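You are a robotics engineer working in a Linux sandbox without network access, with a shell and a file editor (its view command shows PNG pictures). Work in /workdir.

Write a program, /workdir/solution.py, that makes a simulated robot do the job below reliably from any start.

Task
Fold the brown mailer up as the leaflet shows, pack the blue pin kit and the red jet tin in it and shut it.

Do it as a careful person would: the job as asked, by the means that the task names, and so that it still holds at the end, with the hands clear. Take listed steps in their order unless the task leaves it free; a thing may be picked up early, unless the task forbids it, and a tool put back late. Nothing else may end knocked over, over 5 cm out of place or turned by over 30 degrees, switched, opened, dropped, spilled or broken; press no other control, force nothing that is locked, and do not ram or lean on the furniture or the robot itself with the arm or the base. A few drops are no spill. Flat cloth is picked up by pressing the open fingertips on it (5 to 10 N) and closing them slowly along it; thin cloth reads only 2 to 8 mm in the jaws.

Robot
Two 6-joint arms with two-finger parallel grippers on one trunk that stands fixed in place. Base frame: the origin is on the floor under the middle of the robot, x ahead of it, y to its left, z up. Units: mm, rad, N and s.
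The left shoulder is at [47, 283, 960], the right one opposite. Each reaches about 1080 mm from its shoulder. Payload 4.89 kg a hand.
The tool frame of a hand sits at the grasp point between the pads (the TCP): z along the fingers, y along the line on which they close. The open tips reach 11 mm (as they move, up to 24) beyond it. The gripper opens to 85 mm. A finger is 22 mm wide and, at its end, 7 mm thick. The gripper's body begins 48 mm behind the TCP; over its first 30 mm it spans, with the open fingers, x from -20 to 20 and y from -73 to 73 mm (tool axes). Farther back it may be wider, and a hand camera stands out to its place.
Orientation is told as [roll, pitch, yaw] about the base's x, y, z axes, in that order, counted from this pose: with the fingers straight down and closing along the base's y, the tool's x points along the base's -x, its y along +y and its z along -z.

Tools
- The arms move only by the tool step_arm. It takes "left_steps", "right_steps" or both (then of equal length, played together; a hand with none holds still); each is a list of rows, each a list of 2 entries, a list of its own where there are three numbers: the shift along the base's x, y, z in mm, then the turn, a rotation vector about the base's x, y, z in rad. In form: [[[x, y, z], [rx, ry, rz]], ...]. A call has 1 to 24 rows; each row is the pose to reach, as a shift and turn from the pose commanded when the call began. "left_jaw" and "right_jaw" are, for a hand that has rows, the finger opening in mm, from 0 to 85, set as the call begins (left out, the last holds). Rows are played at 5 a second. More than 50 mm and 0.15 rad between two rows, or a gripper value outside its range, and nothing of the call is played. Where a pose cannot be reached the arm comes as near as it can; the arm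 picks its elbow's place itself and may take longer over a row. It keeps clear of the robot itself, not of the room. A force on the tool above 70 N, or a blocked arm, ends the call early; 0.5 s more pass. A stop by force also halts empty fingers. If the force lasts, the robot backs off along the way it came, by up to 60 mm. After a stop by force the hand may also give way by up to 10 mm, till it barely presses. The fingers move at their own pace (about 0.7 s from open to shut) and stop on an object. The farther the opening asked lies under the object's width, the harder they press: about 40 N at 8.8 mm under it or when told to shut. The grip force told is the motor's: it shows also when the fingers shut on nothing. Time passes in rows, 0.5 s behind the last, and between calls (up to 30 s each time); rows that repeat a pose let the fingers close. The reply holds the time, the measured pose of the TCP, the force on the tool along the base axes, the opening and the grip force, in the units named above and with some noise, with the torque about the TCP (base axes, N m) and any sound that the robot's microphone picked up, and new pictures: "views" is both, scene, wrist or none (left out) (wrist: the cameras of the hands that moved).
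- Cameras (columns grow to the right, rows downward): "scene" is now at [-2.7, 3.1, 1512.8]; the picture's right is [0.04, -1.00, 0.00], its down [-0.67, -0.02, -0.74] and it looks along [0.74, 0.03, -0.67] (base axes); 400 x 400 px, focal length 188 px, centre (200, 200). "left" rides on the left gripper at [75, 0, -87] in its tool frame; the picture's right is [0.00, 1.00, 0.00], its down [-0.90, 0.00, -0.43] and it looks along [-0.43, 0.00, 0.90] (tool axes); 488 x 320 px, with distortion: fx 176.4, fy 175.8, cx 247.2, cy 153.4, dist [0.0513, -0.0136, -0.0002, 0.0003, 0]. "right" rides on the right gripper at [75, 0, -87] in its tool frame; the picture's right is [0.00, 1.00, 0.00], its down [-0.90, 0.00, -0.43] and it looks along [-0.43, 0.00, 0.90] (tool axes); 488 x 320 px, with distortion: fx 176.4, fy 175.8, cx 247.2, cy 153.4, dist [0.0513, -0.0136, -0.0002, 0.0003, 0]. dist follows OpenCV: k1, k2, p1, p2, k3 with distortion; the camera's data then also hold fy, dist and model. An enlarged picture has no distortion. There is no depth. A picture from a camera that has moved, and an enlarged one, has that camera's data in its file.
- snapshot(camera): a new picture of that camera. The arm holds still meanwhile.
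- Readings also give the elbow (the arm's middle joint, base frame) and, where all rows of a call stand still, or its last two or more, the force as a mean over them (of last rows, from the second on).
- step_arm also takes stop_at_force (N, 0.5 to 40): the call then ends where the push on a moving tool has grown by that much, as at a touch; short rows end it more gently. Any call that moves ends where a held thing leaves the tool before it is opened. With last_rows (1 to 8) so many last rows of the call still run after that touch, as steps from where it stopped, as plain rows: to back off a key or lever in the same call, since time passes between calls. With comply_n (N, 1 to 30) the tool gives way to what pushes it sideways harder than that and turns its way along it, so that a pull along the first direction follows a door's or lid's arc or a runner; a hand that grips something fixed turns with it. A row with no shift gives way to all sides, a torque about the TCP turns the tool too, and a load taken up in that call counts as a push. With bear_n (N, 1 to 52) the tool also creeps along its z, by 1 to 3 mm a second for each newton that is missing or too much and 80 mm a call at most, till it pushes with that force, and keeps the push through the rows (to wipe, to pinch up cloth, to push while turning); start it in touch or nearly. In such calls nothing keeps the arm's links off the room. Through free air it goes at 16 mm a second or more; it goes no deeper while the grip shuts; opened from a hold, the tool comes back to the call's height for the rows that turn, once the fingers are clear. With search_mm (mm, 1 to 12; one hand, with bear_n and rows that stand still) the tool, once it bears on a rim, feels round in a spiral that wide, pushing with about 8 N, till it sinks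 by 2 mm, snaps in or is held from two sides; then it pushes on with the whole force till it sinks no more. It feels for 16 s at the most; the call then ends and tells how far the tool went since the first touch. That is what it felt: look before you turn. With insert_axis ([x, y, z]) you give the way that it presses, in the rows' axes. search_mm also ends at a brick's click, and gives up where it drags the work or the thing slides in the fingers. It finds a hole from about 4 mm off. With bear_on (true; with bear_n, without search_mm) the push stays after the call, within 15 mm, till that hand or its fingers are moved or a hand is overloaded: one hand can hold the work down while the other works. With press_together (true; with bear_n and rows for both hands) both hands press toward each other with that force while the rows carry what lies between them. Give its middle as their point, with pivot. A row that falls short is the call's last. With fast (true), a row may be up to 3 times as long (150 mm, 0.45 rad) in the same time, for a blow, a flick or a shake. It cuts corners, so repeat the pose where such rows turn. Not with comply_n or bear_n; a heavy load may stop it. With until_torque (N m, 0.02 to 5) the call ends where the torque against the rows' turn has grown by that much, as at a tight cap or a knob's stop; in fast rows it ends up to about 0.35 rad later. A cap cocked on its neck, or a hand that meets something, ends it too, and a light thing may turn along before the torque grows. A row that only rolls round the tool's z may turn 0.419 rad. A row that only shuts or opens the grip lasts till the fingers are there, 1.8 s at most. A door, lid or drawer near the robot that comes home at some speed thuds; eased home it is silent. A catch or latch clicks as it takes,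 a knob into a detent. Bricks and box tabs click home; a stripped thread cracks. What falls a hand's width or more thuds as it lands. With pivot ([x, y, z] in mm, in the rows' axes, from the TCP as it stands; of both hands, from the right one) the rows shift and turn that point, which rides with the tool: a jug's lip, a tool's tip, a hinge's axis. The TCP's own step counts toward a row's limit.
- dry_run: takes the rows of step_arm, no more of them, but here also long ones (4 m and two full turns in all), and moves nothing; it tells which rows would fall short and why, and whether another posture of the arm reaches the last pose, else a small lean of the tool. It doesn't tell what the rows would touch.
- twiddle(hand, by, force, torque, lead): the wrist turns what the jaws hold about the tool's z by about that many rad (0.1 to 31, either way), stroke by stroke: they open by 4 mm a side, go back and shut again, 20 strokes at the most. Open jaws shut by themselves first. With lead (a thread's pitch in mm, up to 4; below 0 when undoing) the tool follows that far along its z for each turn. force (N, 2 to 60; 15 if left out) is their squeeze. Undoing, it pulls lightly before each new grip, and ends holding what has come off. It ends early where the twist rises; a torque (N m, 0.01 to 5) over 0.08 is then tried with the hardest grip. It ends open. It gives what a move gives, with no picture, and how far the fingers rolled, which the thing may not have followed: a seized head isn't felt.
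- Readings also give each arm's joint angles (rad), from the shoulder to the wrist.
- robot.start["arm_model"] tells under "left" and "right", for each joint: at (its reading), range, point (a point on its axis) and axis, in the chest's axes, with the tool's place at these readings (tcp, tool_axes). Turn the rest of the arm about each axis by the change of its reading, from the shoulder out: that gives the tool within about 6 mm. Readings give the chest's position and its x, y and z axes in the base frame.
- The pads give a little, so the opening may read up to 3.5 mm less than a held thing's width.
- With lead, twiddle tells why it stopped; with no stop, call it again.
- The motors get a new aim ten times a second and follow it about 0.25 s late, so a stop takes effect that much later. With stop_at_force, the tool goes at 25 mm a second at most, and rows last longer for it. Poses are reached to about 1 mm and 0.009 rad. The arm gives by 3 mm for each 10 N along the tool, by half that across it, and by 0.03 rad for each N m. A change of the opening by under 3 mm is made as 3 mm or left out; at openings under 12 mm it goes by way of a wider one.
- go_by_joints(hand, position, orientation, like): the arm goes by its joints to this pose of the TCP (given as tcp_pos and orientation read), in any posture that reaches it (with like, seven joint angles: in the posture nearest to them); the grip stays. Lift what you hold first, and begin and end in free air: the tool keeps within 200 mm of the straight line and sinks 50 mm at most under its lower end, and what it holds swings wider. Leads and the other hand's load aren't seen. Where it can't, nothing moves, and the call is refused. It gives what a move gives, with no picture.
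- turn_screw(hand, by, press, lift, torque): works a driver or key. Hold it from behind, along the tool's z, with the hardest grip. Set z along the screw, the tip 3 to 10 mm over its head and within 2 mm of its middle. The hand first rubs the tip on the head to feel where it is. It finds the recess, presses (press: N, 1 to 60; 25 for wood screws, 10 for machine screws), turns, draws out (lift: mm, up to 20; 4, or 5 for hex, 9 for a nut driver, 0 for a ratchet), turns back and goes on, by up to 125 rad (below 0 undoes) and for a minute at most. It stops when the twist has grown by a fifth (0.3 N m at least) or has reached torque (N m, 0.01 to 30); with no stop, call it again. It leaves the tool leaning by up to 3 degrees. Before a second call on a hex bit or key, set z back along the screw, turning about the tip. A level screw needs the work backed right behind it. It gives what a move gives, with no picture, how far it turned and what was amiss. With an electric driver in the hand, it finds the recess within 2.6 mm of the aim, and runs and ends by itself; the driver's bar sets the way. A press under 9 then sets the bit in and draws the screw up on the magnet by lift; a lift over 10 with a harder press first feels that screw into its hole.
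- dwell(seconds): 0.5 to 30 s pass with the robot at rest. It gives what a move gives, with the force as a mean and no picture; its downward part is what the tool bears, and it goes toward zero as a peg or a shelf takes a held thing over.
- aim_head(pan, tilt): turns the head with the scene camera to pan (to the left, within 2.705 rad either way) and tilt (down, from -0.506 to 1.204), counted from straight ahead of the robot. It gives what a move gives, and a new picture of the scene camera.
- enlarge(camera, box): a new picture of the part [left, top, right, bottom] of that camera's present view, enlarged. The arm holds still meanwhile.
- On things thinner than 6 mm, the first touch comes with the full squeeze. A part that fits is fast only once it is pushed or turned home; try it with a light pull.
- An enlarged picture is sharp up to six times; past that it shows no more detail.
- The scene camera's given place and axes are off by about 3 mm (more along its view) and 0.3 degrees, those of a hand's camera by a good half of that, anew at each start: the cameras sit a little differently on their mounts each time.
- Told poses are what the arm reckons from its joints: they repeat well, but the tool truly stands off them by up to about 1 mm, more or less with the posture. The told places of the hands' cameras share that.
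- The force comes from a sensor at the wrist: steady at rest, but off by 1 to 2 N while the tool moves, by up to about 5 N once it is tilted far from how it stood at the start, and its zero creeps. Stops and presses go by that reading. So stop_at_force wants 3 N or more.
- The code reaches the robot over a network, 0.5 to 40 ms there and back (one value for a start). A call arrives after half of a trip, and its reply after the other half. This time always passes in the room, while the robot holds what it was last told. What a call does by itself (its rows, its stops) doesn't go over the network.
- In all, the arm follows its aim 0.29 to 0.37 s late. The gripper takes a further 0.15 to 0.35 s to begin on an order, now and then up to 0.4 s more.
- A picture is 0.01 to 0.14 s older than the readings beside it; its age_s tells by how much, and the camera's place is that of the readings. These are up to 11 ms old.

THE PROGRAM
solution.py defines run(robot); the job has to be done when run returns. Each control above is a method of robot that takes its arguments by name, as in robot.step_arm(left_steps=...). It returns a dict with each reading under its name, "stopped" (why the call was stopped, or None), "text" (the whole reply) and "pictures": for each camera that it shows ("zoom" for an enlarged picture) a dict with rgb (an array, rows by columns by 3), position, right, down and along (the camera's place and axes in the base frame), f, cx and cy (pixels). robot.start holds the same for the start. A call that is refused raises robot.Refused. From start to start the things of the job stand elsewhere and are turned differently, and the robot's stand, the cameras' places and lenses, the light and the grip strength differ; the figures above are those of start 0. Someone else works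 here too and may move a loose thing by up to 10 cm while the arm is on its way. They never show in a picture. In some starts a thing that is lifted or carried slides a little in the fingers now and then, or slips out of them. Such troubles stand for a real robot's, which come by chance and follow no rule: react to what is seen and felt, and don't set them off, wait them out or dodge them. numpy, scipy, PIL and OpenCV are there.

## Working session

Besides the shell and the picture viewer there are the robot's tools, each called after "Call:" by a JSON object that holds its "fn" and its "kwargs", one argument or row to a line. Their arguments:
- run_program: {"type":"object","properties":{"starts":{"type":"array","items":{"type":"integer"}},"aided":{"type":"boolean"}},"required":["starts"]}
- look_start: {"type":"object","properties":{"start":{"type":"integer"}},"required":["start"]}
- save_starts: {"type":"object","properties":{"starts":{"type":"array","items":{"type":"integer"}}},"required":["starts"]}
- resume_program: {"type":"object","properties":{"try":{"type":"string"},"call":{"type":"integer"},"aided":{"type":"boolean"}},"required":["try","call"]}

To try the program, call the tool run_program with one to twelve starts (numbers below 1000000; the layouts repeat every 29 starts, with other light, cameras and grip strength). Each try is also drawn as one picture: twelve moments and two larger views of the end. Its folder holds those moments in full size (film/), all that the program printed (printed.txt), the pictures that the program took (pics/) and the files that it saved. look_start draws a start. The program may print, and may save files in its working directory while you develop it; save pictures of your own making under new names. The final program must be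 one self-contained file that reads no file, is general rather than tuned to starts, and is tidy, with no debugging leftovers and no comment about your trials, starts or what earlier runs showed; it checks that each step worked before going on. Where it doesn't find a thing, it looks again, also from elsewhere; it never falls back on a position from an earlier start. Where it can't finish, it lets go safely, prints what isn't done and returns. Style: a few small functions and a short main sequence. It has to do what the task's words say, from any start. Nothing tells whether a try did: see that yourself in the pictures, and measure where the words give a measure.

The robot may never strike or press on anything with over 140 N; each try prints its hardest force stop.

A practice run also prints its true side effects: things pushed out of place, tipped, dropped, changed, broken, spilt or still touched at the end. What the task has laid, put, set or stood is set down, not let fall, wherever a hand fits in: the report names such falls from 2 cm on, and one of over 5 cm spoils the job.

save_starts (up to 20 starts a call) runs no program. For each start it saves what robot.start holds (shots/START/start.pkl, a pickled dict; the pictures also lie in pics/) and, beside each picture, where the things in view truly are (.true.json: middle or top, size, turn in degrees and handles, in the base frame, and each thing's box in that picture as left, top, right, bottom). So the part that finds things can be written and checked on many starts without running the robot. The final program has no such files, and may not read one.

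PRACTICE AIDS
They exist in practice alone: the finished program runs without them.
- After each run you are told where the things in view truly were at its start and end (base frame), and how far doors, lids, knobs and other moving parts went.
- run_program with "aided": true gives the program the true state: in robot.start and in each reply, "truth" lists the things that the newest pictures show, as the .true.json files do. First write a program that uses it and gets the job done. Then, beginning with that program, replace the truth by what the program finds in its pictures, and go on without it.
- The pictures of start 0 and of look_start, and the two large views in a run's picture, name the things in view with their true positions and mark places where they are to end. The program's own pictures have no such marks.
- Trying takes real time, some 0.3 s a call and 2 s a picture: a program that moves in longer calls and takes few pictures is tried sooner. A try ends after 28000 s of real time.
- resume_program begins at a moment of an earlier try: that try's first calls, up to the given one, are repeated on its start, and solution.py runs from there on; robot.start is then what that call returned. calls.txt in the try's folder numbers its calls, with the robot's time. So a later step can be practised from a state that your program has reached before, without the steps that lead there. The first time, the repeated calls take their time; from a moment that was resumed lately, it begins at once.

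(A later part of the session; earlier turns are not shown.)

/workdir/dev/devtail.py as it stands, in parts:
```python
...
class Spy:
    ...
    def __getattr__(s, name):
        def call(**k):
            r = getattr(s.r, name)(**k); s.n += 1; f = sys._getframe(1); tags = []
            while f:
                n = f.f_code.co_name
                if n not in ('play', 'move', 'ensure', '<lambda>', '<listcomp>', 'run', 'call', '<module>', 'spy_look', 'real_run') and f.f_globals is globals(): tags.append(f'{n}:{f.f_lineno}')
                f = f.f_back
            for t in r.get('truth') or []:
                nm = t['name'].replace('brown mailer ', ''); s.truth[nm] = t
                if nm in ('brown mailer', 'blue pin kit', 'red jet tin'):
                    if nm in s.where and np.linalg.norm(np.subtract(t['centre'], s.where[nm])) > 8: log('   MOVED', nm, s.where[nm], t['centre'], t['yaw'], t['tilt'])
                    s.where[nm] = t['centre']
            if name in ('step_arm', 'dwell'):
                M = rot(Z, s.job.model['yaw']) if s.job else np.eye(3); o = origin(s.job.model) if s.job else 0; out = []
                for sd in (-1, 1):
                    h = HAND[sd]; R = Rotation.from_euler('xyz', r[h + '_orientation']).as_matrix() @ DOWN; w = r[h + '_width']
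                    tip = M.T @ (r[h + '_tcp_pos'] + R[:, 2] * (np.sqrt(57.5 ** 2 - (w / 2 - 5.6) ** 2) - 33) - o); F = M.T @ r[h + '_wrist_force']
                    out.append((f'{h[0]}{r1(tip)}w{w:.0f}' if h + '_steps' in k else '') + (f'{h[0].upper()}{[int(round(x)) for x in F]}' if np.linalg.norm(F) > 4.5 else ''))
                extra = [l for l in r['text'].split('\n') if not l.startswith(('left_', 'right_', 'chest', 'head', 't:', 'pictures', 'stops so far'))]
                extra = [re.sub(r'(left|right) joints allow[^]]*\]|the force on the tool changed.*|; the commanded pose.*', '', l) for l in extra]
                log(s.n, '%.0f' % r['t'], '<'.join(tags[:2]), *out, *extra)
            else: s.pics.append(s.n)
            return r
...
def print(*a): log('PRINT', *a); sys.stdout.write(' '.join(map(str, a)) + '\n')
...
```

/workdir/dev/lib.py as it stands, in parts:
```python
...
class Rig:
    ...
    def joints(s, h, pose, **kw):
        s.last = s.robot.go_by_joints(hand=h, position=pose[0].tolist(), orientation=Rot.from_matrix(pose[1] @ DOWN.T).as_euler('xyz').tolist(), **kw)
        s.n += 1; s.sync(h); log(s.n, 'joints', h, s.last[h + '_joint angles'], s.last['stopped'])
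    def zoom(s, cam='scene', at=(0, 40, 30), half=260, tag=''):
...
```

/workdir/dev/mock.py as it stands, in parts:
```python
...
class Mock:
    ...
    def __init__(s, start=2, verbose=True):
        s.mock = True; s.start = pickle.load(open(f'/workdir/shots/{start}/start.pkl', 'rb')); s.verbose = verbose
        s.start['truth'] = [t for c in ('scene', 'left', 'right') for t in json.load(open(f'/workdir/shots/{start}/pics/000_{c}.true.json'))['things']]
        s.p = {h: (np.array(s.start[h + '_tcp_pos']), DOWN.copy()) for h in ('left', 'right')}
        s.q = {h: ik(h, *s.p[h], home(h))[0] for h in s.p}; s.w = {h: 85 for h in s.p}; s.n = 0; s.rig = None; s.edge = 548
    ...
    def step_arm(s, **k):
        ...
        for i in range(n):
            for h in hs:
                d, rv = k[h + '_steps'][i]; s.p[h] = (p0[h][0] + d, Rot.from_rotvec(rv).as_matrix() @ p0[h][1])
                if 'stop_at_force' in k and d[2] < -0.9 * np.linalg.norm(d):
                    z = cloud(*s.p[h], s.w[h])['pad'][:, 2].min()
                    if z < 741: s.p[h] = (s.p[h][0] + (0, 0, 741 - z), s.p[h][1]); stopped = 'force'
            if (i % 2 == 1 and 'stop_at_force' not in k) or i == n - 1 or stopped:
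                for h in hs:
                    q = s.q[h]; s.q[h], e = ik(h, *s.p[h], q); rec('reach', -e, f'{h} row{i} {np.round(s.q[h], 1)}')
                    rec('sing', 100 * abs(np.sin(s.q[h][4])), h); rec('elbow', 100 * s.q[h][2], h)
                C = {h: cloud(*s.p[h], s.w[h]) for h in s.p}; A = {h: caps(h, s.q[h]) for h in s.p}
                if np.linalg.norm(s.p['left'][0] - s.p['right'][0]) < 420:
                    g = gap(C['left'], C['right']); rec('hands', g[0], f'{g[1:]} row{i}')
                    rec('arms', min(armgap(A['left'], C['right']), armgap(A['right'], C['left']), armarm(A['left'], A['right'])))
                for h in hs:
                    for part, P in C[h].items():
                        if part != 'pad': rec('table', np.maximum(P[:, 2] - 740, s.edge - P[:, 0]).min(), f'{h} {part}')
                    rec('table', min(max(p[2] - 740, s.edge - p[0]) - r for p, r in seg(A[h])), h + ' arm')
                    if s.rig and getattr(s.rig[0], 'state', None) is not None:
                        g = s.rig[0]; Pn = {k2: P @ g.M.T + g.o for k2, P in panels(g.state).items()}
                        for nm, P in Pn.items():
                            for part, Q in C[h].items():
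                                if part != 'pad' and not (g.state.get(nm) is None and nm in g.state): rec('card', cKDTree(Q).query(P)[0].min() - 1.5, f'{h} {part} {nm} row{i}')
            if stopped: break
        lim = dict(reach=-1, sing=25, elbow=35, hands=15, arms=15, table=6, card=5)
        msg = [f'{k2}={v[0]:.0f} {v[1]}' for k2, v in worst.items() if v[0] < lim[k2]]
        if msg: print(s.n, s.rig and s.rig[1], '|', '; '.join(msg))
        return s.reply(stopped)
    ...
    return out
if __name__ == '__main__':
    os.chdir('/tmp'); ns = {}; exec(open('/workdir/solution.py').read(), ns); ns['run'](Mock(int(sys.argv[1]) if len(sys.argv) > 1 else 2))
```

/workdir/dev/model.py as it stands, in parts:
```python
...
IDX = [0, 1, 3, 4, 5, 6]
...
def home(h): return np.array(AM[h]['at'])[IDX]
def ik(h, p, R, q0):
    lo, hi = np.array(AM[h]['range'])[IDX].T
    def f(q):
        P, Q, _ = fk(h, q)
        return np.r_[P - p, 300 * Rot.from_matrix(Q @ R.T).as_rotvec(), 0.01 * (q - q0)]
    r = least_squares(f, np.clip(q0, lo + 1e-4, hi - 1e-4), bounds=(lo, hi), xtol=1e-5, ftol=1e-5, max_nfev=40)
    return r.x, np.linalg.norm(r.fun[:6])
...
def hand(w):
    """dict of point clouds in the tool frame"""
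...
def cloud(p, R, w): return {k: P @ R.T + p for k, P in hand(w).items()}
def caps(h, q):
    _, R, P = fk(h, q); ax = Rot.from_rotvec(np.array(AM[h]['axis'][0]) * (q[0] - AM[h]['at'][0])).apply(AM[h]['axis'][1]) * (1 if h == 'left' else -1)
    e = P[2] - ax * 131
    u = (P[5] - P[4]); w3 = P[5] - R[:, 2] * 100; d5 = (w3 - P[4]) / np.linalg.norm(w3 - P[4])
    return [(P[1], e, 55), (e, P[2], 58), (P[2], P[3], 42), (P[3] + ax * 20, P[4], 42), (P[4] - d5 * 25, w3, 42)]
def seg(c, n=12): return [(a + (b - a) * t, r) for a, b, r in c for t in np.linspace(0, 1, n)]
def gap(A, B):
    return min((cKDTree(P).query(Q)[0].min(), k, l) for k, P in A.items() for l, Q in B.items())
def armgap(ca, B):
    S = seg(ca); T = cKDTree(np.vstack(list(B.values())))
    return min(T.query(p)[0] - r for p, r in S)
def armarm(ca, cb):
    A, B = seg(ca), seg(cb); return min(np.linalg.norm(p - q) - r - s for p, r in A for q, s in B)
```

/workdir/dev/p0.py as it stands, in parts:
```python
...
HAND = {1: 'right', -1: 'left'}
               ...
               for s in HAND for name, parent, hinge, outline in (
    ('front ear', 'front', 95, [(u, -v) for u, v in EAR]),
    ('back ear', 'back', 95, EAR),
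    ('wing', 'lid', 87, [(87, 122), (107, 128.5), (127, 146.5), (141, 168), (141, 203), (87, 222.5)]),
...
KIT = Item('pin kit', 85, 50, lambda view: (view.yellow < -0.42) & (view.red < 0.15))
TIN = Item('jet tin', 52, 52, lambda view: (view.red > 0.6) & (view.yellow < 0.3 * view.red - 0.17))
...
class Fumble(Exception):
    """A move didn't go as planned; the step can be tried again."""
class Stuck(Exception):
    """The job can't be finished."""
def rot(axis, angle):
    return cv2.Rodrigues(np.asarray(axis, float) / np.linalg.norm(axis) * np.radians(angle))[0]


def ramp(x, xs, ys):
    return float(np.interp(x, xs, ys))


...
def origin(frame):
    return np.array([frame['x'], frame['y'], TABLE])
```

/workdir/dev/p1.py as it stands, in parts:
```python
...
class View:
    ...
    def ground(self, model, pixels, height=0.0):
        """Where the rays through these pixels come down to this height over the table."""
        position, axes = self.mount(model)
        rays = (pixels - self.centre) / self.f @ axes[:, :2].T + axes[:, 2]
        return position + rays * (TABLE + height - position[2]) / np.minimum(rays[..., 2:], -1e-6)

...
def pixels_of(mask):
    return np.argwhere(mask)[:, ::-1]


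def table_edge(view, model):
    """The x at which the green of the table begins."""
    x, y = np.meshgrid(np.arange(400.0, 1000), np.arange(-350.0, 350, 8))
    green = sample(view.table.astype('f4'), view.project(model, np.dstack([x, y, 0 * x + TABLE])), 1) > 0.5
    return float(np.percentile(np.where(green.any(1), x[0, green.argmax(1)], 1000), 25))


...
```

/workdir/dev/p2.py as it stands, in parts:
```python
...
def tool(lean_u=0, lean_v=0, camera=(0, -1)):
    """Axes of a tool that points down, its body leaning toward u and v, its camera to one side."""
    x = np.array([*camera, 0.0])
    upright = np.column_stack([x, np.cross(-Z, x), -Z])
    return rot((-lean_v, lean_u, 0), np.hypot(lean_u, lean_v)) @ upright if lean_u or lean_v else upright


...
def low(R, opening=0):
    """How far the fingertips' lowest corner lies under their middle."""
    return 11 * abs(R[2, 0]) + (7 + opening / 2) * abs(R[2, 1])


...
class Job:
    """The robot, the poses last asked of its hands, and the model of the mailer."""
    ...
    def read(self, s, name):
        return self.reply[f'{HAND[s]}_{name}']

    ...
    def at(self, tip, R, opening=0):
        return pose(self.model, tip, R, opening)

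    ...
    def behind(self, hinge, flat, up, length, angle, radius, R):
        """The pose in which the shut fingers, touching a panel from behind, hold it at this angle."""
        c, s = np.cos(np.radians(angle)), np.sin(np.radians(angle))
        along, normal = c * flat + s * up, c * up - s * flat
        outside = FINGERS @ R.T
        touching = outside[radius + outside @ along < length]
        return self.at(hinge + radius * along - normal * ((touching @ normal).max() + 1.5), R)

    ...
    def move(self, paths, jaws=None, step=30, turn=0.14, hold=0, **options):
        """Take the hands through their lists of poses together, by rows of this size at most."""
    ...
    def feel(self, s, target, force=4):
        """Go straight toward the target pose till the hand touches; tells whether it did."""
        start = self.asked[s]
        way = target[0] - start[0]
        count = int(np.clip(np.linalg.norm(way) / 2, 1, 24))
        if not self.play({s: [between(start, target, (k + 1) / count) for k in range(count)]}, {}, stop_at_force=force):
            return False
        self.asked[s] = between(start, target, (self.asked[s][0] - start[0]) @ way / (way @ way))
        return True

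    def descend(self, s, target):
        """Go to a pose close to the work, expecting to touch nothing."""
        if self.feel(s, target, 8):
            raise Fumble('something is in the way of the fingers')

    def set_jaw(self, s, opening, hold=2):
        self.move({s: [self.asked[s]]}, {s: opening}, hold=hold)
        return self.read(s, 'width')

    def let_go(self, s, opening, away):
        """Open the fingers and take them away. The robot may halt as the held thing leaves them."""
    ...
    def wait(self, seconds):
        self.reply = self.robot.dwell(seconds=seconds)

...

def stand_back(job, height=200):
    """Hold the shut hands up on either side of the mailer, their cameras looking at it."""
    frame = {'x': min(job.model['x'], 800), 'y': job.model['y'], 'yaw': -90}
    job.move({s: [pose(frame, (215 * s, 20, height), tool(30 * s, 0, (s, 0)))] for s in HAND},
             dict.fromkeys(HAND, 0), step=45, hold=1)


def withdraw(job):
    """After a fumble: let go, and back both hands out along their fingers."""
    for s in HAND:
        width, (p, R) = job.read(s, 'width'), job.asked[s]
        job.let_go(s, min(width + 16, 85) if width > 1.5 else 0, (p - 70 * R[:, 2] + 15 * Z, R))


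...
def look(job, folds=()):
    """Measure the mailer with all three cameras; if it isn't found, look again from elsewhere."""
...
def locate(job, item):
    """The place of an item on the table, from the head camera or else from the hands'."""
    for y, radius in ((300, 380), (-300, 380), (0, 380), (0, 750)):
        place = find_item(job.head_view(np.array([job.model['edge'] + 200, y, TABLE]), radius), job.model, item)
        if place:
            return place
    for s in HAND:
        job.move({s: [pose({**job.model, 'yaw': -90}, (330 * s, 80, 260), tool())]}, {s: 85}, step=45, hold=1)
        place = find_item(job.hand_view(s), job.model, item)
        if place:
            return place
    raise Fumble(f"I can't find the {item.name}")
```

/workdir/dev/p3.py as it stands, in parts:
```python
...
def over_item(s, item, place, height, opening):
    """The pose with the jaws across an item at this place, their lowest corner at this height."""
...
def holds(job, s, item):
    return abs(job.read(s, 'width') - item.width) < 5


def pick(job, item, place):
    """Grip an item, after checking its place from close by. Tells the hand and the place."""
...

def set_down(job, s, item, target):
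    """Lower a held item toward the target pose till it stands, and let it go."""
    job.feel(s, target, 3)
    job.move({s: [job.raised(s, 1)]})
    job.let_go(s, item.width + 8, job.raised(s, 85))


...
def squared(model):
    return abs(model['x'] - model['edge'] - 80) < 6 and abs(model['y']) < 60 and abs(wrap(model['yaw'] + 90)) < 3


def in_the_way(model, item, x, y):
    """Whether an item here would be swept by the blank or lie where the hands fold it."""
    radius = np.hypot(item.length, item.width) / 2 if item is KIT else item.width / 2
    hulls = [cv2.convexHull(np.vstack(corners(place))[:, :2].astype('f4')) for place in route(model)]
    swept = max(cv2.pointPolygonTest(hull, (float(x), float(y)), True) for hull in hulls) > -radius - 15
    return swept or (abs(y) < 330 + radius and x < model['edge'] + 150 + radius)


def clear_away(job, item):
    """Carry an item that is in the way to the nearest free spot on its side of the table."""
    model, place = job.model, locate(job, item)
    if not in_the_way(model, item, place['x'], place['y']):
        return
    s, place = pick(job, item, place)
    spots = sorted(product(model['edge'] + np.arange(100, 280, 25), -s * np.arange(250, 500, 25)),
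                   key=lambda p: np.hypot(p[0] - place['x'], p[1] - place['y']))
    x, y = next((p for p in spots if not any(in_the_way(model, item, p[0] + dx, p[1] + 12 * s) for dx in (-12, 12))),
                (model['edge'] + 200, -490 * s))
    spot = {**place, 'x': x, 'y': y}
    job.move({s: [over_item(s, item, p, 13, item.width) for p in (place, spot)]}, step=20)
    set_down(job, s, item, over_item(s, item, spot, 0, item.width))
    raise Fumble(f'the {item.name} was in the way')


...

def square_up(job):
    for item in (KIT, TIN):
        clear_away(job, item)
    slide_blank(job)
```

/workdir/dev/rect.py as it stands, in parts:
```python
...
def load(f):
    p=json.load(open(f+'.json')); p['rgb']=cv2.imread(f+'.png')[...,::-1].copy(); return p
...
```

```bash
cd /workdir/dev; python3 - <<'P'
s=open('p3.py').read()
a=s.index('def clear_away'); b=s.index('    s, place = pick(job, item, place)\n    spots')
s=s[:a]+'''def clear_away(job, item, place):
    """Carry an item that is in the way to the nearest free spot on its side of the table."""
    model = job.model
'''+s[b:]
s=s.replace("    raise Fumble(f'the {item.name} was in the way')\n","")
s=s[:s.index('def square_up')].rstrip()+'\n\n'
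open('p3.py','w').write(s)
s=open('p2.py').read()
s=s.replace('''    raise Fumble(f"I can't find the {item.name}")''','''    raise Stuck(f"I can't find the {item.name}")''')
open('p2.py','w').write(s)
P
cat > p4.py <<'P'

# ---------------------------------------------------------------------------------- folding the tray

def pin(job, s, u, v, R, height=3):
    """Hold the mailer down at this point with the shut fingers, by about 20 N."""
    job.move({s: [job.at((u, v, height + z), R) for z in (85, 45)]}, {s: 0}, step=35)
    job.descend(s, job.at((u, v, height + low(R) + 5), R))
    job.move({s: [job.at((u, v, height + low(R) - 11.5), R)]}, step=4, hold=1)
    if job.read(s, 'wrist_force')[2] < 8:
        raise Fumble('the fingers found nothing to hold down')


def on_wall(job, s, pitch=0, roll=0, up=0):
    """The pose of a hand that grips the front wall, the mailer tipped forward or toward that hand."""
    tipped = rot(V, roll * s) @ rot(U, pitch)
    return job.at((98 * s, -56.5, 1.5) + tipped @ (-63 * s, 0, 30 + up), tipped @ tool(20 * s, 0, (s, 0)))


def take_wall(job, s):
    pitch = np.clip(90 - job.model['front'], -5, 12)
    job.move({s: [on_wall(job, s, pitch, up=up) for up in (110, 50)]}, {s: 40}, step=35)
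    job.descend(s, on_wall(job, s, pitch))
    if not 1 < job.set_jaw(s, 0, hold=3) < 6:
        raise Fumble('the fingers missed the front wall')


def fold_front(job):
    """Scoop the front wall up from beyond the table's edge."""
    def push(angle):
        R = tool(ramp(angle, [0, 60, 130], [10, 25, 35]), ramp(angle, [0, 60, 130], [-50, -40, -5]))
        return job.behind((30, -56.5, 1.5), -V, Z, 62, angle, ramp(angle, [0, 60], [57, 46]), R)

    pin(job, -1, -5, 22, tool(-35, 10))
    p, R = push(-8)
    toward = rot(Z, job.model['yaw']) @ -V
    job.move({1: [(p + 45 * toward + z * Z, R) for z in (150, 20)] + [(p + 30 * toward, R), (p, R)]}, step=35)
    job.move({1: [push(a) for a in (*range(0, 41, 5), *range(50, 151, 10), 155, 160, 160)]})
    job.wait(6)
    job.move({1: [push(a) for a in range(140, 69, -10)] + [job.at((60, -100, 110), tool(25, -20))]})
    job.move({-1: [job.raised(-1, 20), job.at((-30, 10, 110), tool(-35, 10))]})


def fold_back(job):
    """Tip the blank by its front wall to get a finger under the lid, and raise the back wall by it."""
    hinge, flat, steep = np.array([75, 56.5, 1.5]), tool(72), tool(45, 25)

    def lift(angle):
        arm = rot(U, angle) @ (-13, ramp(angle, [16, 60], [196, 184]), -14)
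        return job.at(hinge + arm, tool(ramp(angle, [20, 60], [72, 50])))

    def push(angle, radius=47):
        return job.behind(hinge, V, Z, 63 if radius < 63 else 230, angle, radius, steep)

    job.move({1: [job.at((125, 248, z), flat) for z in (130, 55)]}, step=35)
    take_wall(job, -1)
    job.move({-1: [on_wall(job, -1, 64)]}, step=4, turn=0.06, hold=1)
    job.move({1: [job.at((105, 248, 42), flat), lift(16)]}, step=15)
    job.move({-1: [on_wall(job, -1, -4)]}, step=4, turn=0.06)
    job.let_go(-1, 24, on_wall(job, -1, -4, up=70))
    pin(job, -1, 45, -19, tool(-15, -13))
    job.move({1: [lift(a) for a in range(20, 97, 4)]})
    job.move({1: [push(96, 170), push(96, 50)]}, step=15)
    job.move({1: [push(a) for a in (*range(100, 151, 5), 156, 156, 162, 162)]})
    job.wait(6)
    job.move({1: [push(a) for a in range(140, 79, -10)] + [job.at(p, steep) for p in ((110, 85, 40), (190, 100, 90))]})
    job.move({-1: [job.raised(-1, 85)]})


def fold_ears(job, s):
    """Push in the front and the back ear of one side."""
    R = tool(52 * s)

    def push(end, angle):
        return job.behind((95 * s, 60 * end, 22), s * U, -end * V, 52, angle, ramp(angle, [0, 80], [41, 35]), R)

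    def beside(v, z):
        return job.at((175 * s, v, z), R)

    job.move({-s: [job.at((-130 * s, -30, 130), tool(-10 * s, -5))], s: [beside(0, 130)]}, step=40)
    pin(job, -s, -15 * s, 0, tool(-10 * s, -5))
    for end in (-1, 1):
        job.move({s: [beside(85 * end, 80), beside(85 * end, 30), push(end, -18)]})
        job.move({s: [push(end, a) for a in (*range(0, 91, 10), *range(100, 161, 11))]}, hold=1)
        job.wait(5)
        job.move({s: [push(end, a) for a in range(145, 59, -15)] + [beside(20 * end, 40), beside(20 * end, 100)]})
    job.move({-s: [job.raised(-s, 110)]})


def nudge_lid(job, s, start, end, hold=1):
    """Push the lid from behind, from one angle to the other, so that the back wall stands upright."""
    R = tool(50 * s)

    def push(angle, u=66):
        return job.at((u * s, 58, 64) + rot(U, angle) @ (0, ramp(angle, [40, 90], [138, 126]), -13), R)

    job.move({s: [job.at((175 * s, 60, 190), R), push(start, 125), push(start)]}, step=35)
    job.move({s: [push(a) for a in np.linspace(start, end, 10)]}, hold=hold)
    job.move({s: [push(a) for a in np.linspace(end, 60, 8)] + [push(60, 125), job.at((190 * s, 40, 190), R)]}, step=35)


def raise_side(job, s):
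    """Tip the tray to get a finger under a side flap, raise it, and crease it at the wall's top."""
    R = tool(50 * s)

    def lift(angle):
        u, z, _ = (98.2, 1.5, 0) + rot(Z, angle) @ (112, -ramp(angle, [0, 50], [10, 7]), 0)
        return job.at((s * u, 0, max(z, 8)), R)

    def crease(angle):
        hinge = (s * ramp(angle, [0, 100], [99.5, 96]), 0, 66)
        return job.behind(hinge, Z, -s * U, 60, angle, 45, tool(s * ramp(angle, [0, 100], [50, 25])))

    take_wall(job, -s)
    job.move({-s: [on_wall(job, -s, -1)]})
    if job.model['lid'] < -8:
        nudge_lid(job, s, 40, 110, hold=10)
    job.move({s: [job.at((255 * s, 0, z), R) for z in (130, 30)]})
    job.move({-s: [on_wall(job, -s, 0, 10)]}, step=4, turn=0.04, hold=1)
    job.move({s: [job.at((245 * s, 0, 9), R), lift(0)]}, step=12)
    job.move({-s: [on_wall(job, -s)], s: [lift(14)]}, step=4, turn=0.04)
    job.move({s: [lift(a) for a in range(20, 86, 5)]})
    job.move({s: [crease(a) for a in range(0, 101, 10)]}, hold=2)
    job.move({s: [crease(a) for a in range(90, 19, -14)] + [job.at((u * s, 0, 140), R) for u in (135, 190)]})
    job.let_go(-s, 20, on_wall(job, -s, up=80))


def roll_side(job, s):
    """Close the jaws round a creased side flap, so that it rolls over the ears and its tabs click home."""
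    def around(lean, height, opening, out=1.5):
        """The pose with the outer fingertip at this height on the outer wall."""
        u, z, _ = (99.7 + out, height, 0) + rot(Z, -lean) @ (-opening / 2, 0, 0)
        return job.at((s * u, 0, z), tool(lean * s), opening)

    take_wall(job, -s)
    job.move({-s: [on_wall(job, -s, 1)]})
    nudge_lid(job, s, 52, 94)
    job.move({s: [job.at((190 * s, 0, 120), tool(50 * s)), around(58, 50, 0, 75)]})
    job.move({s: [around(58, 30, 62, 70)]}, {s: 62}, hold=1)
    job.move({s: [around(58, 39, 62, 20), around(58, 39, 62)]}, step=6)
    job.move({s: [around(48.6, 21, 62)]}, step=4)
    for lean, height, opening in ((42, 22, 54), (34, 22, 47), (26, 19, 40), (15, 15, 34), (3, 11, 29)):
        job.move({s: [around(lean, height, opening)]}, {s: opening}, turn=0.08, hold=1)
    # Leaning out again lifts the tabs over the base while the jaws close.
    for lean, opening, jaw in ((9, 23, 20), (6, 14, 13), (0, 9.7, 0), (-5, 9.7, 0), (0, 9.7, 0)):
        job.move({s: [around(lean, 11, opening, 0)]}, {s: jaw}, turn=0.05, hold=2)
    job.let_go(s, 20, around(0, 90, 9.7, 0))
    job.move({s: [job.at((90 * s, 0, 90), tool())]}, {s: 0}, hold=2)
    job.move({s: [job.at((90 * s, 0, 73), tool())]})
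    job.move({s: [job.at((90 * s, 0, 59), tool())]}, step=2, hold=3)
    job.move({s: [job.at((90 * s, 0, 100), tool())]})
    job.let_go(-s, 24, on_wall(job, -s, 1, up=80))


# ----------------------------------------------------------------------------------------- packing

def packed_at(job, item):
    """The u of an item that the last pictures show in the tray, or None."""
    spots = np.vstack([view.ground(job.model, pixels_of(item.colour(view)), 18) for view in job.views])
    u, v, _ = ((spots - origin(job.model)) @ rot(Z, job.model['yaw'])).T
    u = u[(abs(u) < 90) & (abs(v) < 56)]
    return float(np.percentile(u, [3, 97]).mean()) if len(u) > 40 else None


def make_room(job, s):
    """Push the pin kit toward one end of the tray; the open hand only fits into its middle."""
    u, R = s * packed_at(job, KIT), tool(-8 * s, -8)
    start = max(u - 45, -45)
    job.move({s: [job.at(p, R) for p in ((150 * s, -30, 130), (start * s, 4, 100), (start * s, 4, 50))]}, step=35)
    job.descend(s, job.at((start * s, 4, 10), R))
    job.move({s: [job.at((u * s, 4, z), R) for u, z in ((16, 10), (4, 12), (4, 110))]}, step=15)
    job.move({s: [job.at((150 * s, -30, 130), R)]}, step=40)


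def pack(job, item, u):
    """Carry an item round the lid's wing into the tray, and set it down at this u."""
    s, place = pick(job, item, locate(job, item))
    R = tool(0, -12)

    def above(u, v, height):
        return job.at((u, v, height + 3 + low(R)), R, item.width)

    job.move({s: [over_item(s, item, place, 30, item.width), above(230 * s, -10, 30), above(150 * s, -10, 80),
                  above(u, 4, 80)]}, step=35)
    if not holds(job, s, item):
        raise Fumble(f'the {item.name} slipped')
    job.move({s: [above(u, 4, 30)]}, step=15)
    set_down(job, s, item, above(u, 4, -1))
    job.move({s: [job.at((160 * s, -30, 140), tool(15 * s))]}, step=40)


# ---------------------------------------------------------------------------------------- shutting
# Here the lid's angle is counted from shut (0) to upright (90), and the flap's from straight.

def on_lid(lid, flap, distance):
    """A point on the outer face of the flap at this distance from its fold; of the lid, if below 0."""
    raised = rot(U, -lid)
    beyond = rot(U, flap if distance > 0 else 0) @ (0, -distance, 1.5)
    return (0, 56.5, 64.5) + raised @ ((0, -109.5, 0) + beyond)


def on_flap(job, s, bend=0, up=22):
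    """The pose of a hand that grips the flap of the upright lid, bent forward by this angle."""
    R = rot(U, bend - 1)
    return job.at((-15 * s, 58.4, 174) + up * R @ Z, R @ tool(10 * s, 0, (s, 0)))


def take_flap(job, s):
    job.move({s: [job.at((170 * s, -10, 275), tool(10 * s, 0, (s, 0))), on_flap(job, s, up=85),
                  on_flap(job, s, up=68)]}, {s: 50}, step=40)
    job.descend(s, on_flap(job, s))
    if not 1 < job.set_jaw(s, 0, hold=3) < 6:
        raise Fumble('the fingers missed the flap')


def fold_wing(job, s):
    """Push in one wing while the other hand steadies the lid."""
    R = tool(62 * s)

    def push(angle):
        return job.behind((87 * s, 56.5, 128), s * U, -V, 54, angle, ramp(angle, [0, 80], [44, 40]), R)

    take_flap(job, -s)
    job.move({s: [job.at((185 * s, 85, 135), R), push(-18)]}, step=25)
    job.move({s: [push(a) for a in range(0, 161, 10)]}, hold=1)
    job.wait(4)
    job.move({s: [push(a) for a in range(145, 59, -15)] + [job.at((175 * s, 10, 135), R)]})
    job.let_go(-s, 30, on_flap(job, -s, up=90))
    job.move({-s: [job.at((-190 * s, 0, 265), tool(-20 * s, 0, (-s, 0)))]}, step=40)


def hold_tray(job):
    pin(job, -1, -102, 0, tool(-20, 0, (-1, 0)), height=65)


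def bend_flap(job):
    hold_tray(job)
    take_flap(job, 1)
    job.move({1: [on_flap(job, 1, bend) for bend in range(5, 91, 5)]}, hold=1)
    job.wait(3)
    job.move({1: [on_flap(job, 1, bend) for bend in range(80, 49, -10)]})
    job.let_go(1, 30, on_flap(job, 1, 50, 85))
    job.move({1: [job.at((170, -10, 250), tool(20, 0, (1, 0)))], -1: [job.raised(-1, 40)]}, step=40)


def shut(job):
    """Lower the lid, curl its flap between the jaws, lead it in behind the front wall and press."""
    def finger_on(point, finger, opening, lean):
        """The pose with the front (-1) or the back (1) fingertip at this point."""
        R = rot(U, -lean)
        return job.at(point - finger * opening / 2 * R @ V, R @ tool(camera=(1, 0)), opening)

    def lead(lid, flap, up=0):
        return finger_on(on_lid(lid, flap, 33) + (up + 7 * np.sin(np.radians(max(0, lid - flap - 8)))) * Z, -1, 74, 8)

    hold_tray(job)
    job.move({1: [job.at((170, 20, 270), tool(10, 0, (1, 0))), lead(92, 48, 40)]}, {1: 74}, step=35)
    job.move({1: [lead(92, 48)]}, step=20)
    job.move({1: [lead(lid, ramp(lid, [38, 90], [62, 50])) for lid in range(86, 37, -4)]}, hold=1)
    for flap in (70, 80, 90, 99, 108, 116):
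        opening = 72 * np.cos(np.radians(flap / 2)) + 6
        job.move({1: [finger_on(on_lid(37, flap, 36), -1, opening, 37 - flap / 2)]}, {1: opening}, hold=1)
    job.move({1: [finger_on(on_lid(lid, flap, 36), -1, opening, lid - flap / 2)
                  for lid, flap in ((34, 116), (31, 116), (28, 116), (24, 112))]}, hold=1)
    job.move({1: [finger_on(on_lid(lid, 0, -back), 1, opening, lean) for lid, back, lean in (
        (23, 35, -26), (21, 34, -18), (18, 32, -10), (18, 32, -10), (14, 30, -5),
        (10, 30, 0), (6, 30, 0), (2, 30, 0), (-1, 30, 0), (-3, 30, 0))]}, hold=2)
    job.wait(5)
    job.move({s: [job.raised(s, 50)] for s in HAND})

P
cat > p9.py <<'P'

# ------------------------------------------------------------------------------------ the sequence

def attempt(job, action, *arguments, leaves=None):
    """Try a step and look at the result. leaves: the fold angles that it should leave."""
    leaves = leaves or {}
    try:
        action(job, *arguments)
        job.model.update(leaves)
    except Fumble as trouble:
        print(f'{action.__name__}: {trouble}')
        withdraw(job)
        job.model = {**dict.fromkeys(leaves, 0), **job.model}
    look(job, leaves)


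def fold(job, least, leaves, action, *arguments):
    """Repeat a step until the pictures show these folds at their least angles."""
    for _ in range(3):
        attempt(job, action, *arguments, leaves=leaves)
        if all(job.model[name] > angle for name, angle in least.items()):
            return
    raise Stuck(f'{action.__name__} left a fold short of its angle')


def square_up(job):
    """Clear the items out of the way and bring the blank to the table's edge."""
    stand_back(job)
    survey(job)
    look(job)
    job.model['edge'] = np.mean([table_edge(view, job.model) for view in job.views[1:]])
    for _ in range(10):
        places = {item: locate(job, item) for item in (KIT, TIN)}
        blocking = [(item, p) for item, p in places.items() if in_the_way(job.model, item, p['x'], p['y'])]
        if blocking:
            attempt(job, clear_away, *blocking[0])
        elif not squared(job.model):
            attempt(job, slide_blank)
        else:
            return
    raise Stuck("the blank isn't square to the table's edge")


def fold_tray(job):
    ears = {(name, s): -12 for name in ('front ear', 'back ear') for s in HAND}
    fold(job, {'front': 68}, {'front': 87, ('front ear', 1): -20, ('front ear', -1): -20}, fold_front)
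    fold(job, {'back': 65}, {'back': 81, 'lid': -30, **ears}, fold_back)
    for s in HAND:
        ears = (('front ear', s), ('back ear', s))
        fold(job, dict.fromkeys(ears, 65), dict.fromkeys(ears, 87), fold_ears, s)
    for s in HAND:
        outer, top, inner = (('outer', s), ('top', s), ('inner', s))
        fold(job, {outer: 25, top: 20}, {outer: 46, top: 41, inner: 3, 'lid': 0}, raise_side, s)
        fold(job, {outer: 80, inner: 70}, {outer: 90, top: 83, inner: 97}, roll_side, s)


def pack_items(job):
    for _ in range(10):
        kit, tin = packed_at(job, KIT), packed_at(job, TIN)
        if kit is None:
            attempt(job, pack, KIT, -12)
        elif tin is not None:
            return
        elif abs(kit) < 42:
            attempt(job, make_room, 1 if kit > 0 else -1)
        else:
            attempt(job, pack, TIN, -20 * np.sign(kit))
    raise Stuck("the items aren't both in the tray")


def shut_lid(job):
    for s in HAND:
        fold(job, {('wing', s): 75}, {('wing', s): 92}, fold_wing, s)
    fold(job, {'flap': 30}, {'flap': 49}, bend_flap)
    fold(job, {'lid': 82, 'flap': 70}, {'lid': 90, 'flap': 88}, shut)


def run(robot):
    job = Job(robot)
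    steps = [('fold the mailer', square_up), ('fold the mailer', fold_tray),
             ('pack the items', pack_items), ('shut the mailer', shut_lid)]
    for done, (_, step) in enumerate(steps):
        try:
            step(job)
        except (Stuck, Fumble, robot.Refused) as trouble:
            print(f'Stopped: {trouble}. Not done:', ', '.join(dict(steps[done:])))
            return
    print('The mailer is folded, packed and shut.')
P
cat > mock2.py <<'P'
"""kinematic stand-in for the robot, for the final program: reach, clearances, low zones"""
import sys, os, pickle, numpy as np
from model import *
DOWN = np.diag([-1., 1, -1])
LAY = pickle.load(open('/workdir/dev/layouts.pkl', 'rb'))
ns = {}; exec(''.join(open(f'/workdir/dev/p{i}.py').read() for i in (0, 1, 2, 3, 4, 9)), ns)
def card(model):
    out = {}
    for name, P in zip(ns['PANELS'], ns['corners'](model)):
        P = (P[:len(P) // 2] + P[len(P) // 2:]) / 2; c = P.mean(0); i, j = np.triu_indices(len(P), 1); t = np.linspace(0, 1, 30)[:, None, None]
        E = (P[i] * t + P[j] * (1 - t)).reshape(-1, 3); out[name] = np.vstack([E, (E + c) / 2])
    return out
class Mock:
    class Refused(Exception): pass
    def __init__(s, start, lim):
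        s.start = pickle.load(open(f'/workdir/shots/{start}/start.pkl', 'rb')); s.lim = lim; s.L = dict(LAY[start]); s.edge = s.L['edge']
        s.p = {h: (np.array(s.start[h + '_tcp_pos']), DOWN.copy()) for h in ('left', 'right')}
        s.q = {h: ik(h, *s.p[h], np.array(s.start[h + '_joint angles'])[IDX])[0] for h in s.p}; s.w = {h: 85 for h in s.p}; s.n = 0; s.t = 0; s.low = []; s.id = start; s.wr = {}
    def reply(s, stopped=None, fz=0):
        r = dict(stopped=stopped, text='', t=0)
        for h, (p, R) in s.p.items():
            r[h + '_tcp_pos'] = p.tolist(); r[h + '_orientation'] = Rot.from_matrix(R @ DOWN).as_euler('xyz').tolist()
            r[h + '_width'] = s.wr.get(h, s.w[h]); r[h + '_wrist_force'] = [0, 0, 20]
        return r
    def dwell(s, seconds): s.t += seconds; return s.reply()
    def step_arm(s, **k):
        f = sys._getframe(1); tags = []
        while f:
            if f.f_globals is ns and f.f_code.co_name not in ('play', 'move'): tags.append(f'{f.f_code.co_name}:{f.f_lineno}')
            f = f.f_back
        tag = '<'.join(tags[:2])
        s.n += 1; p0 = dict(s.p); hs = [h for h in s.p if h + '_steps' in k]; n = len(k[hs[0] + '_steps']); stopped = None; s.t += n / 5 + .8
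        for h in hs:
            s.w[h] = k.get(h + '_jaw', s.w[h]); s.wr.pop(h, 0)
            if 'set_jaw' in tag: s.wr[h] = 3 if s.w[h] == 0 else s.w[h] + 7
            elif s.w[h] in (43, 45): s.wr[h] = s.w[h] + 7
        worst = {}
        def rec(key, v, info=''):
            if key not in worst or v < worst[key][0]: worst[key] = (v, info)
        Pn = card(s.job.model) if s.lim.get('card') else {}
        for i in range(n):
            for h in hs:
                d, rv = k[h + '_steps'][i]; prev = s.p[h]; s.p[h] = (p0[h][0] + d, Rot.from_rotvec(rv).as_matrix() @ p0[h][1])
                assert np.linalg.norm(s.p[h][0] - prev[0]) <= 50 and Rot.from_matrix(s.p[h][1] @ prev[1].T).magnitude() <= .15, tag
                if 'stop_at_force' in k and 'descend' not in tag:
                    z = cloud(*s.p[h], s.w[h])['pad'][:, 2].min()
                    if z < 740: s.p[h] = (s.p[h][0] + (0, 0, 740 - z), s.p[h][1]); stopped = 'force'
            if (i % 2 == 1 and 'stop_at_force' not in k) or i == n - 1 or stopped:
                for h in hs:
                    q = s.q[h]; s.q[h], e = ik(h, *s.p[h], q); rec('reach', -e, f'{h} row{i} {np.round(s.q[h], 1)}')
                    rec('sing', 100 * abs(np.sin(s.q[h][4])), h); rec('elbow', 100 * s.q[h][2], h)
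                C = {h: cloud(*s.p[h], s.w[h]) for h in s.p}; A = {h: caps(h, s.q[h]) for h in s.p}
                if np.linalg.norm(s.p['left'][0] - s.p['right'][0]) < 380:
                    g = gap(C['left'], C['right']); rec('hands', g[0], f'{g[1:]} row{i}')
                    rec('arms', min(armgap(A['left'], C['right']), armgap(A['right'], C['left']), armarm(A['left'], A['right'])))
                for h in hs:
                    for part, P in C[h].items():
                        if part != 'pad': rec('table', np.maximum(P[:, 2] - 740, s.edge - P[:, 0]).min(), f'{h} {part}')
                        rec('leaflet', (s.edge + 430 - P[:, 0] + np.maximum(0, P[:, 2] - 1040) * 3).min(), f'{h} {part}')
                        if 'front' in s.job.model and not any(t in tag for t in ('pick', 'pack', 'set_down')): s.low.append((P[P[:, 2] < 766][::7] - (s.edge, 0, 740)))
                    rec('table', min(max(p[2] - 740, s.edge - p[0]) - r for p, r in seg(A[h])), h + ' arm')
                    for part, Q in C[h].items():
                        if Pn:
                            T = cKDTree(Q)
                            for nm, P in Pn.items(): rec('card', T.query(P, distance_upper_bound=20)[0].min() - 1.5, f'{h} {part} {nm} row{i}')
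            if stopped: break
        msg = [f'{k2}={v[0]:.0f} {v[1]}' for k2, v in worst.items() if v[0] < s.lim.get(k2, -1e9) and not (k2 == 'card' and not any(t in tag for t in s.lim['tags']))]
        if msg: print(s.id, s.n, tag, '|', '; '.join(msg))
        return s.reply(stopped)
def go(start, lim, part):
    m = Mock(start, lim); L = m.L; job = ns['Job'](m); m.job = job; items = {ns['KIT']: dict(x=L['kit'][0], y=L['kit'][1], yaw=L['kit'][2]), ns['TIN']: dict(x=L['tin'][0], y=L['tin'][1], yaw=0)}; packed = {}
    def survey(job): job.model.update(zip(ns['PLACE'], L['pose']), edge=L['edge'])
    real_set, real_room = ns.setdefault('_set', ns['set_down']), ns.setdefault('_room', ns['make_room'])
    def set_down(job, s, item, target):
        real_set(job, s, item, target); p, R = target; p = p + R[:, 2] * 20
        items[item] = {**items[item], 'x': p[0], 'y': p[1]}
        if 'front' in job.model: packed[item] = -p[1]
    def make_room(job, s): real_room(job, s); packed[ns['KIT']] = 49 * s
    ns.update(survey=survey, look=lambda job, folds=(): ns['stand_back'](job), table_edge=lambda *a: L['edge'], locate=lambda job, item: items[item], find_item=lambda v, m_, item: items[item], set_down=set_down, make_room=make_room, packed_at=lambda job, item: packed.get(item))
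    ns['Job'].hand_view = lambda *a: None; job.views = [0, 0, 0]
    ns['square_up'](job); t = m.t
    if part == 'all': ns['fold_tray'](job)
    else: job.model.update({'front': 90, 'back': 90, 'lid': 0, **{(k, s): 90 for s in (1, -1) for k in ('front ear', 'back ear', 'outer', 'top', 'inner')}})
    ns['pack_items'](job)
    if part == 'all': ns['shut_lid'](job)
    print(start, 'calls', m.n, 'time %.0f %.0f' % (t, m.t), [(round(p['x'] - L['edge']), round(p['y'])) for p in items.values()] if 0 else '')
    return m
if __name__ == '__main__':
    lim = dict(reach=-1, sing=25, elbow=30, hands=12, arms=12, table=5, leaflet=15)
    if sys.argv[1] == 'all':
        lim.update(card=6, tags=sys.argv[3].split(',') if len(sys.argv) > 3 else ['stand_back', 'take_', 'pin:', 'pack', 'make_room'])
        m = go(int(sys.argv[2]), lim, 'all'); P = np.vstack(m.low)
        for y in range(100, 460, 40):
            k = (abs(P[:, 1]) > y) & (abs(P[:, 1]) <= y + 40)
            if k.any(): print('low |y|', y, y + 40, 'x-edge %.0f..%.0f' % (P[k, 0].min(), P[k, 0].max()), 'z %.0f' % P[k, 2].min())
    else:
        for st in sys.argv[1:]: go(int(st), lim, 'start')
P
(time python3 mock2.py all 0) 2>&1 | cut -c1-200
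```

```text
0 11 pin:568<fold_front:593 | table=2 left link; card=-1 left pad base row3
0 17 fold_back:614<attempt:837 | elbow=19 right
0 20 set_jaw:368<take_wall:583 | card=-1 left pad front row1
0 22 fold_back:617<attempt:837 | elbow=3 right
0 28 pin:568<fold_back:620 | card=-1 left pad base row3
0 38 pin:568<fold_ears:640 | card=-1 left pad base row3
0 50 pin:568<fold_ears:640 | card=-1 right pad base row3
0 61 set_jaw:368<take_wall:583 | card=-1 left pad front row1
0 78 set_jaw:368<take_wall:583 | card=-1 left pad front row1
0 108 set_jaw:368<take_wall:583 | card=-1 right pad front row1
0 122 set_jaw:368<take_wall:583 | card=-1 right pad front row1
0 157 set_down:491<pack:747 | card=-1 left pad base row0
0 164 make_room:730<attempt:837 | card=5 left pad base row3
0 174 set_down:491<pack:747 | card=-1 right pad base row0
0 201 pin:568<hold_tray:792 | card=-1 left pad ('top', -1) row3
0 213 pin:568<hold_tray:792 | card=-1 left pad ('top', -1) row3
0 214 shut:816<attempt:837 | reach=-7 right row8 [ 0.3  1.2  0.   1.1  1.5 -1.2]; elbow=3 right
0 215 shut:817<attempt:837 | elbow=20 right
0 calls 226 time 23 629 
low |y| 100 140 x-edge -119..340 z 10
low |y| 140 180 x-edge -19..341 z 9
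low |y| 180 220 x-edge -10..339 z 2
low |y| 220 260 x-edge 60..338 z 3
low |y| 260 300 x-edge 63..100 z 9
low |y| 300 340 x-edge 67..192 z 11
low |y| 340 380 x-edge 69..155 z 11
low |y| 380 420 x-edge 161..209 z 11
low |y| 420 460 x-edge 188..210 z 11

real	1m4.977s
user	1m4.943s
sys	0m0.088s
```

```bash
cd /workdir/dev; python3 - <<'P' 2>&1 | cut -c1-200
import mock2, numpy as np
src=open('mock2.py').read().replace("if 'front' in s.job.model and not any(t in tag for t in ('pick', 'pack', 'set_down')): s.low.append((P[P[:, 2] < 766][::7]","if any(t.startswith('fold_tray') for t in tags): s.low.append((P[P[:, 2] < 790][::3]").replace("__main__","no")
g={}; exec(src,g); m=g['go'](2,dict(reach=-1),'all'); P=np.vstack(m.low)
ys=np.arange(400,-401,-30); print('    ',*['%4d'%y for y in ys])
for x in range(390,-1,-30):
    print('%4d'%x,*['%4s'%(int(P[k,2].min()) if k.any() else '.') for y in ys for k in [(abs(P[:,0]-x)<=15)&(abs(P[:,1]-y)<=15)]])
P
(python3 mock2.py $(seq 0 14) > /tmp/m1.txt 2>&1 & python3 mock2.py $(seq 15 28) > /tmp/m2.txt 2>&1; wait); cat /tmp/m1.txt /tmp/m2.txt | cut -c1-170
```

```text
2 calls 226 time 21 628 
      400  370  340  310  280  250  220  190  160  130  100   70   40   10  -20  -50  -80 -110 -140 -170 -200 -230 -260 -290 -320 -350 -380
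 390    .    .    .    .    .    .    .    .    .    .    .    .    .    .    .    .    .    .    .    .    .    .    .    .    .    .    .
 360    .    .    .    .    .    .    .    .    .    .    .    .    .    .    .    .    .   42   44   30   30   33    .    .    .    .    .
 330    .    .    .    .    .    .    .    .    .    .    .    .    .    .    .   35   33   25   13    9    9   22   48    .    .    .    .
 300    .    .    .    .    .    .    .    .    .    .    .    .    .    .    .    .    .   41   41   30   30   33    .    .    .    .    .
 270    .    .    .    .    .    .    .    .    .    .    .    .    .    .    .    .    .    .    .    .    .    .    .    .    .    .    .
 240    .    .    .    .    .    .    .    .    .    .    .    .    .    .    .    .    .    .    .    .    .    .    .    .    .    .    .
 210    .    .    .    .    .    .   49    .    .    .    .    .    .    .    .    .    .    .    .    .    .   49    .    .    .    .    .
 180    .    .    .    .   34   26   26   24   21   18    .    .    .    .    .    .   36   27   17   24   25   26   34   34    .    .    .
 150    .    .    .    .   34   26   26   24   21   18   42   48    .    .    .    .   39   27   17   21   25   26   26   34    .    .    .
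 120    .    .   36   39   39   26   26   25   21   18   18   15    2   -6    .   27   17   17   17   21   25   26   38   43   38   36    .
  90    .   38   16   14    9    5    4   25   25   18   10   11    3   -7   -7   12   10    9   20   25    5    4    5   13   15   16    .
  60    .   38   16   14    9    5    4   25   21   18   10   11    7   -7   -7   -7   10    9   17   25    5    4    5   13   15   16    .
  30    .    .    .    .    .   26   26   25   21   18   18   18   17   26   16   17   17   17   17   21   25   26   26    .    .    .    .
   0    .    .    .    .   34   26   26   24   21   18    .   30    8   16   31   27    .   27   17   21   25   26   26   34    .    .    .
0 calls 37 time 23 95 
1 calls 48 time 48 123 
2 calls 37 time 21 94 
3 calls 58 time 65 138 
4 calls 48 time 49 124 
5 calls 58 time 74 150 
6 calls 48 time 47 122 
7 calls 48 time 48 121 
8 calls 37 time 23 99 
9 26 stand_back:401<attempt:843 | reach=-300 right row23 [-0.4  0.5  1.7  1.1  0.5  3.1]
9 38 stand_back:401<attempt:843 | reach=-300 right row1 [-0.4  0.5  1.7  1.1  0.5  3.1]
9 43 stand_back:401<attempt:843 | reach=-300 right row3 [-0.4  0.5  1.7  1.1  0.5  3.1]
9 44 pick:473<pack:736 | reach=-74 right row13 [-0.2  1.   0.8 -1.2 -1.5  3.1]
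9 45 pick:480<pack:736 | reach=-66 right row1 [-0.2  1.1  0.7 -1.2 -1.5  3.1]
9 46 feel:357<descend:364 | reach=-55 right row10 [-0.2  1.2  0.7 -1.2 -1.5  3.1]
9 47 set_jaw:368<pick:482 | reach=-55 right row3 [-0.2  1.2  0.7 -1.2 -1.5  3.1]
9 48 pack:742<attempt:837 | reach=-137 right row15 [ 0.3  0.9  1.  -1.1 -1.5  3.1]
9 49 pack:746<attempt:837 | reach=-137 right row3 [ 0.3  1.   1.  -1.  -1.5  3.1]
9 50 feel:357<set_down:490 | reach=-137 right row14 [ 0.3  1.   1.  -0.9 -1.5  3.1]
9 51 set_down:491<pack:747 | reach=-137 right row0 [ 0.3  1.   1.  -0.9 -1.5  3.1]
9 52 let_go:376<set_down:492 | reach=-137 right row1 [ 0.3  1.   1.  -0.9 -1.5  3.1]
9 53 let_go:376<set_down:492 | reach=-137 right row1 [ 0.3  1.   1.  -1.  -1.5  3.1]
9 54 pack:748<attempt:837 | reach=-95 right row1 [ 0.2  0.8  1.1 -1.1 -1.3  3.1]
9 55 stand_back:401<attempt:843 | reach=-41 right row11 [-0.1  0.7  1.2 -1.2 -1.   1.5]
9 calls 55 time 78 155 
10 calls 57 time 66 140 
11 calls 37 time 23 96 
12 calls 37 time 23 99 
13 calls 48 time 49 122 
14 36 stand_back:401<attempt:843 | reach=-300 right row23 [-0.4  0.5  1.7  1.   0.5  3.1]
14 48 stand_back:401<attempt:843 | reach=-300 right row1 [-0.4  0.5  1.7  1.   0.5  3.1]
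14 53 stand_back:401<attempt:843 | reach=-300 right row3 [-0.4  0.5  1.7  1.   0.5  3.1]
14 54 pick:473<pack:736 | reach=-337 right row1 [-0.3  0.6  1.8  0.7  0.   3.1]; sing=3 right
14 55 pick:480<pack:736 | reach=-22 right row1 [-0.2  0.9  1.1 -1.2 -1.5  3.1]
14 56 feel:357<descend:364 | reach=-22 right row10 [-0.2  1.   1.1 -1.1 -1.5  3.1]
14 57 set_jaw:368<pick:482 | reach=-22 right row3 [-0.2  1.   1.1 -1.1 -1.5  3.1]
14 58 pack:742<attempt:837 | reach=-136 right row12 [ 0.3  0.9  0.9 -1.1 -1.5  3.1]
14 59 pack:746<attempt:837 | reach=-136 right row3 [ 0.3  1.   1.  -1.  -1.5  3.1]
14 60 feel:357<set_down:490 | reach=-136 right row14 [ 0.3  1.   1.  -0.9 -1.5  3.1]
14 61 set_down:491<pack:747 | reach=-136 right row0 [ 0.3  1.   1.  -0.9 -1.5  3.1]
14 62 let_go:376<set_down:492 | reach=-136 right row1 [ 0.3  1.   1.  -0.9 -1.5  3.1]
14 63 let_go:376<set_down:492 | reach=-136 right row1 [ 0.3  1.   1.  -1.  -1.5  3.1]
14 64 pack:748<attempt:837 | reach=-94 right row1 [ 0.2  0.8  1.1 -1.2 -1.3  3.1]
14 65 stand_back:401<attempt:843 | reach=-42 right row11 [-0.1  0.7  1.2 -1.2 -1.   1.5]
14 calls 65 time 94 168 
15 calls 48 time 45 118 
16 calls 47 time 43 116 
17 calls 38 time 26 99 
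18 calls 48 time 52 129 
19 calls 65 time 88 161 
20 calls 48 time 47 120 
21 calls 47 time 47 122 
22 calls 49 time 51 124 
23 calls 37 time 23 97 
24 calls 48 time 46 123 
25 calls 48 time 47 122 
26 calls 48 time 52 127 
27 26 stand_back:401<attempt:843 | reach=-303 right row23 [-0.4  0.7  1.5  0.9  0.4  3.1]
27 38 stand_back:401<attempt:843 | reach=-303 right row1 [-0.4  0.7  1.5  0.9  0.4  3.1]
27 43 stand_back:401<attempt:843 | reach=-303 right row9 [-0.4  0.7  1.5  0.9  0.4  3.1]
27 44 pick:473<pack:736 | reach=-115 right row11 [ 0.   1.2  0.5 -1.2 -1.5  3.1]
27 45 pick:480<pack:736 | reach=-108 right row1 [ 0.   1.2  0.5 -1.2 -1.5  3.1]
27 46 feel:357<descend:364 | reach=-99 right row10 [ 0.   1.3  0.4 -1.2 -1.5  3.1]
27 47 set_jaw:368<pick:482 | reach=-99 right row1 [ 0.   1.3  0.4 -1.2 -1.5  3.1]
27 48 pack:742<attempt:837 | reach=-130 right row14 [ 0.3  1.   0.7 -1.2 -1.5  3.1]
27 49 pack:746<attempt:837 | reach=-130 right row1 [ 0.3  1.1  0.7 -1.2 -1.5  3.1]
27 50 feel:357<set_down:490 | reach=-130 right row14 [ 0.3  1.1  0.8 -1.1 -1.5  3.1]
27 51 set_down:491<pack:747 | reach=-130 right row0 [ 0.3  1.1  0.7 -1.1 -1.5  3.1]
27 52 let_go:376<set_down:492 | reach=-130 right row1 [ 0.3  1.1  0.7 -1.1 -1.5  3.1]
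27 53 let_go:376<set_down:492 | reach=-130 right row3 [ 0.3  1.   0.7 -1.2 -1.5  3.1]
27 54 pack:748<attempt:837 | reach=-92 right row1 [ 0.2  0.9  1.  -1.2 -1.4  3.1]
27 55 stand_back:401<attempt:843 | reach=-57 right row11 [-0.1  0.8  1.1 -1.2 -1.   1.6]
27 calls 55 time 74 151 
28 calls 58 time 69 143 
```

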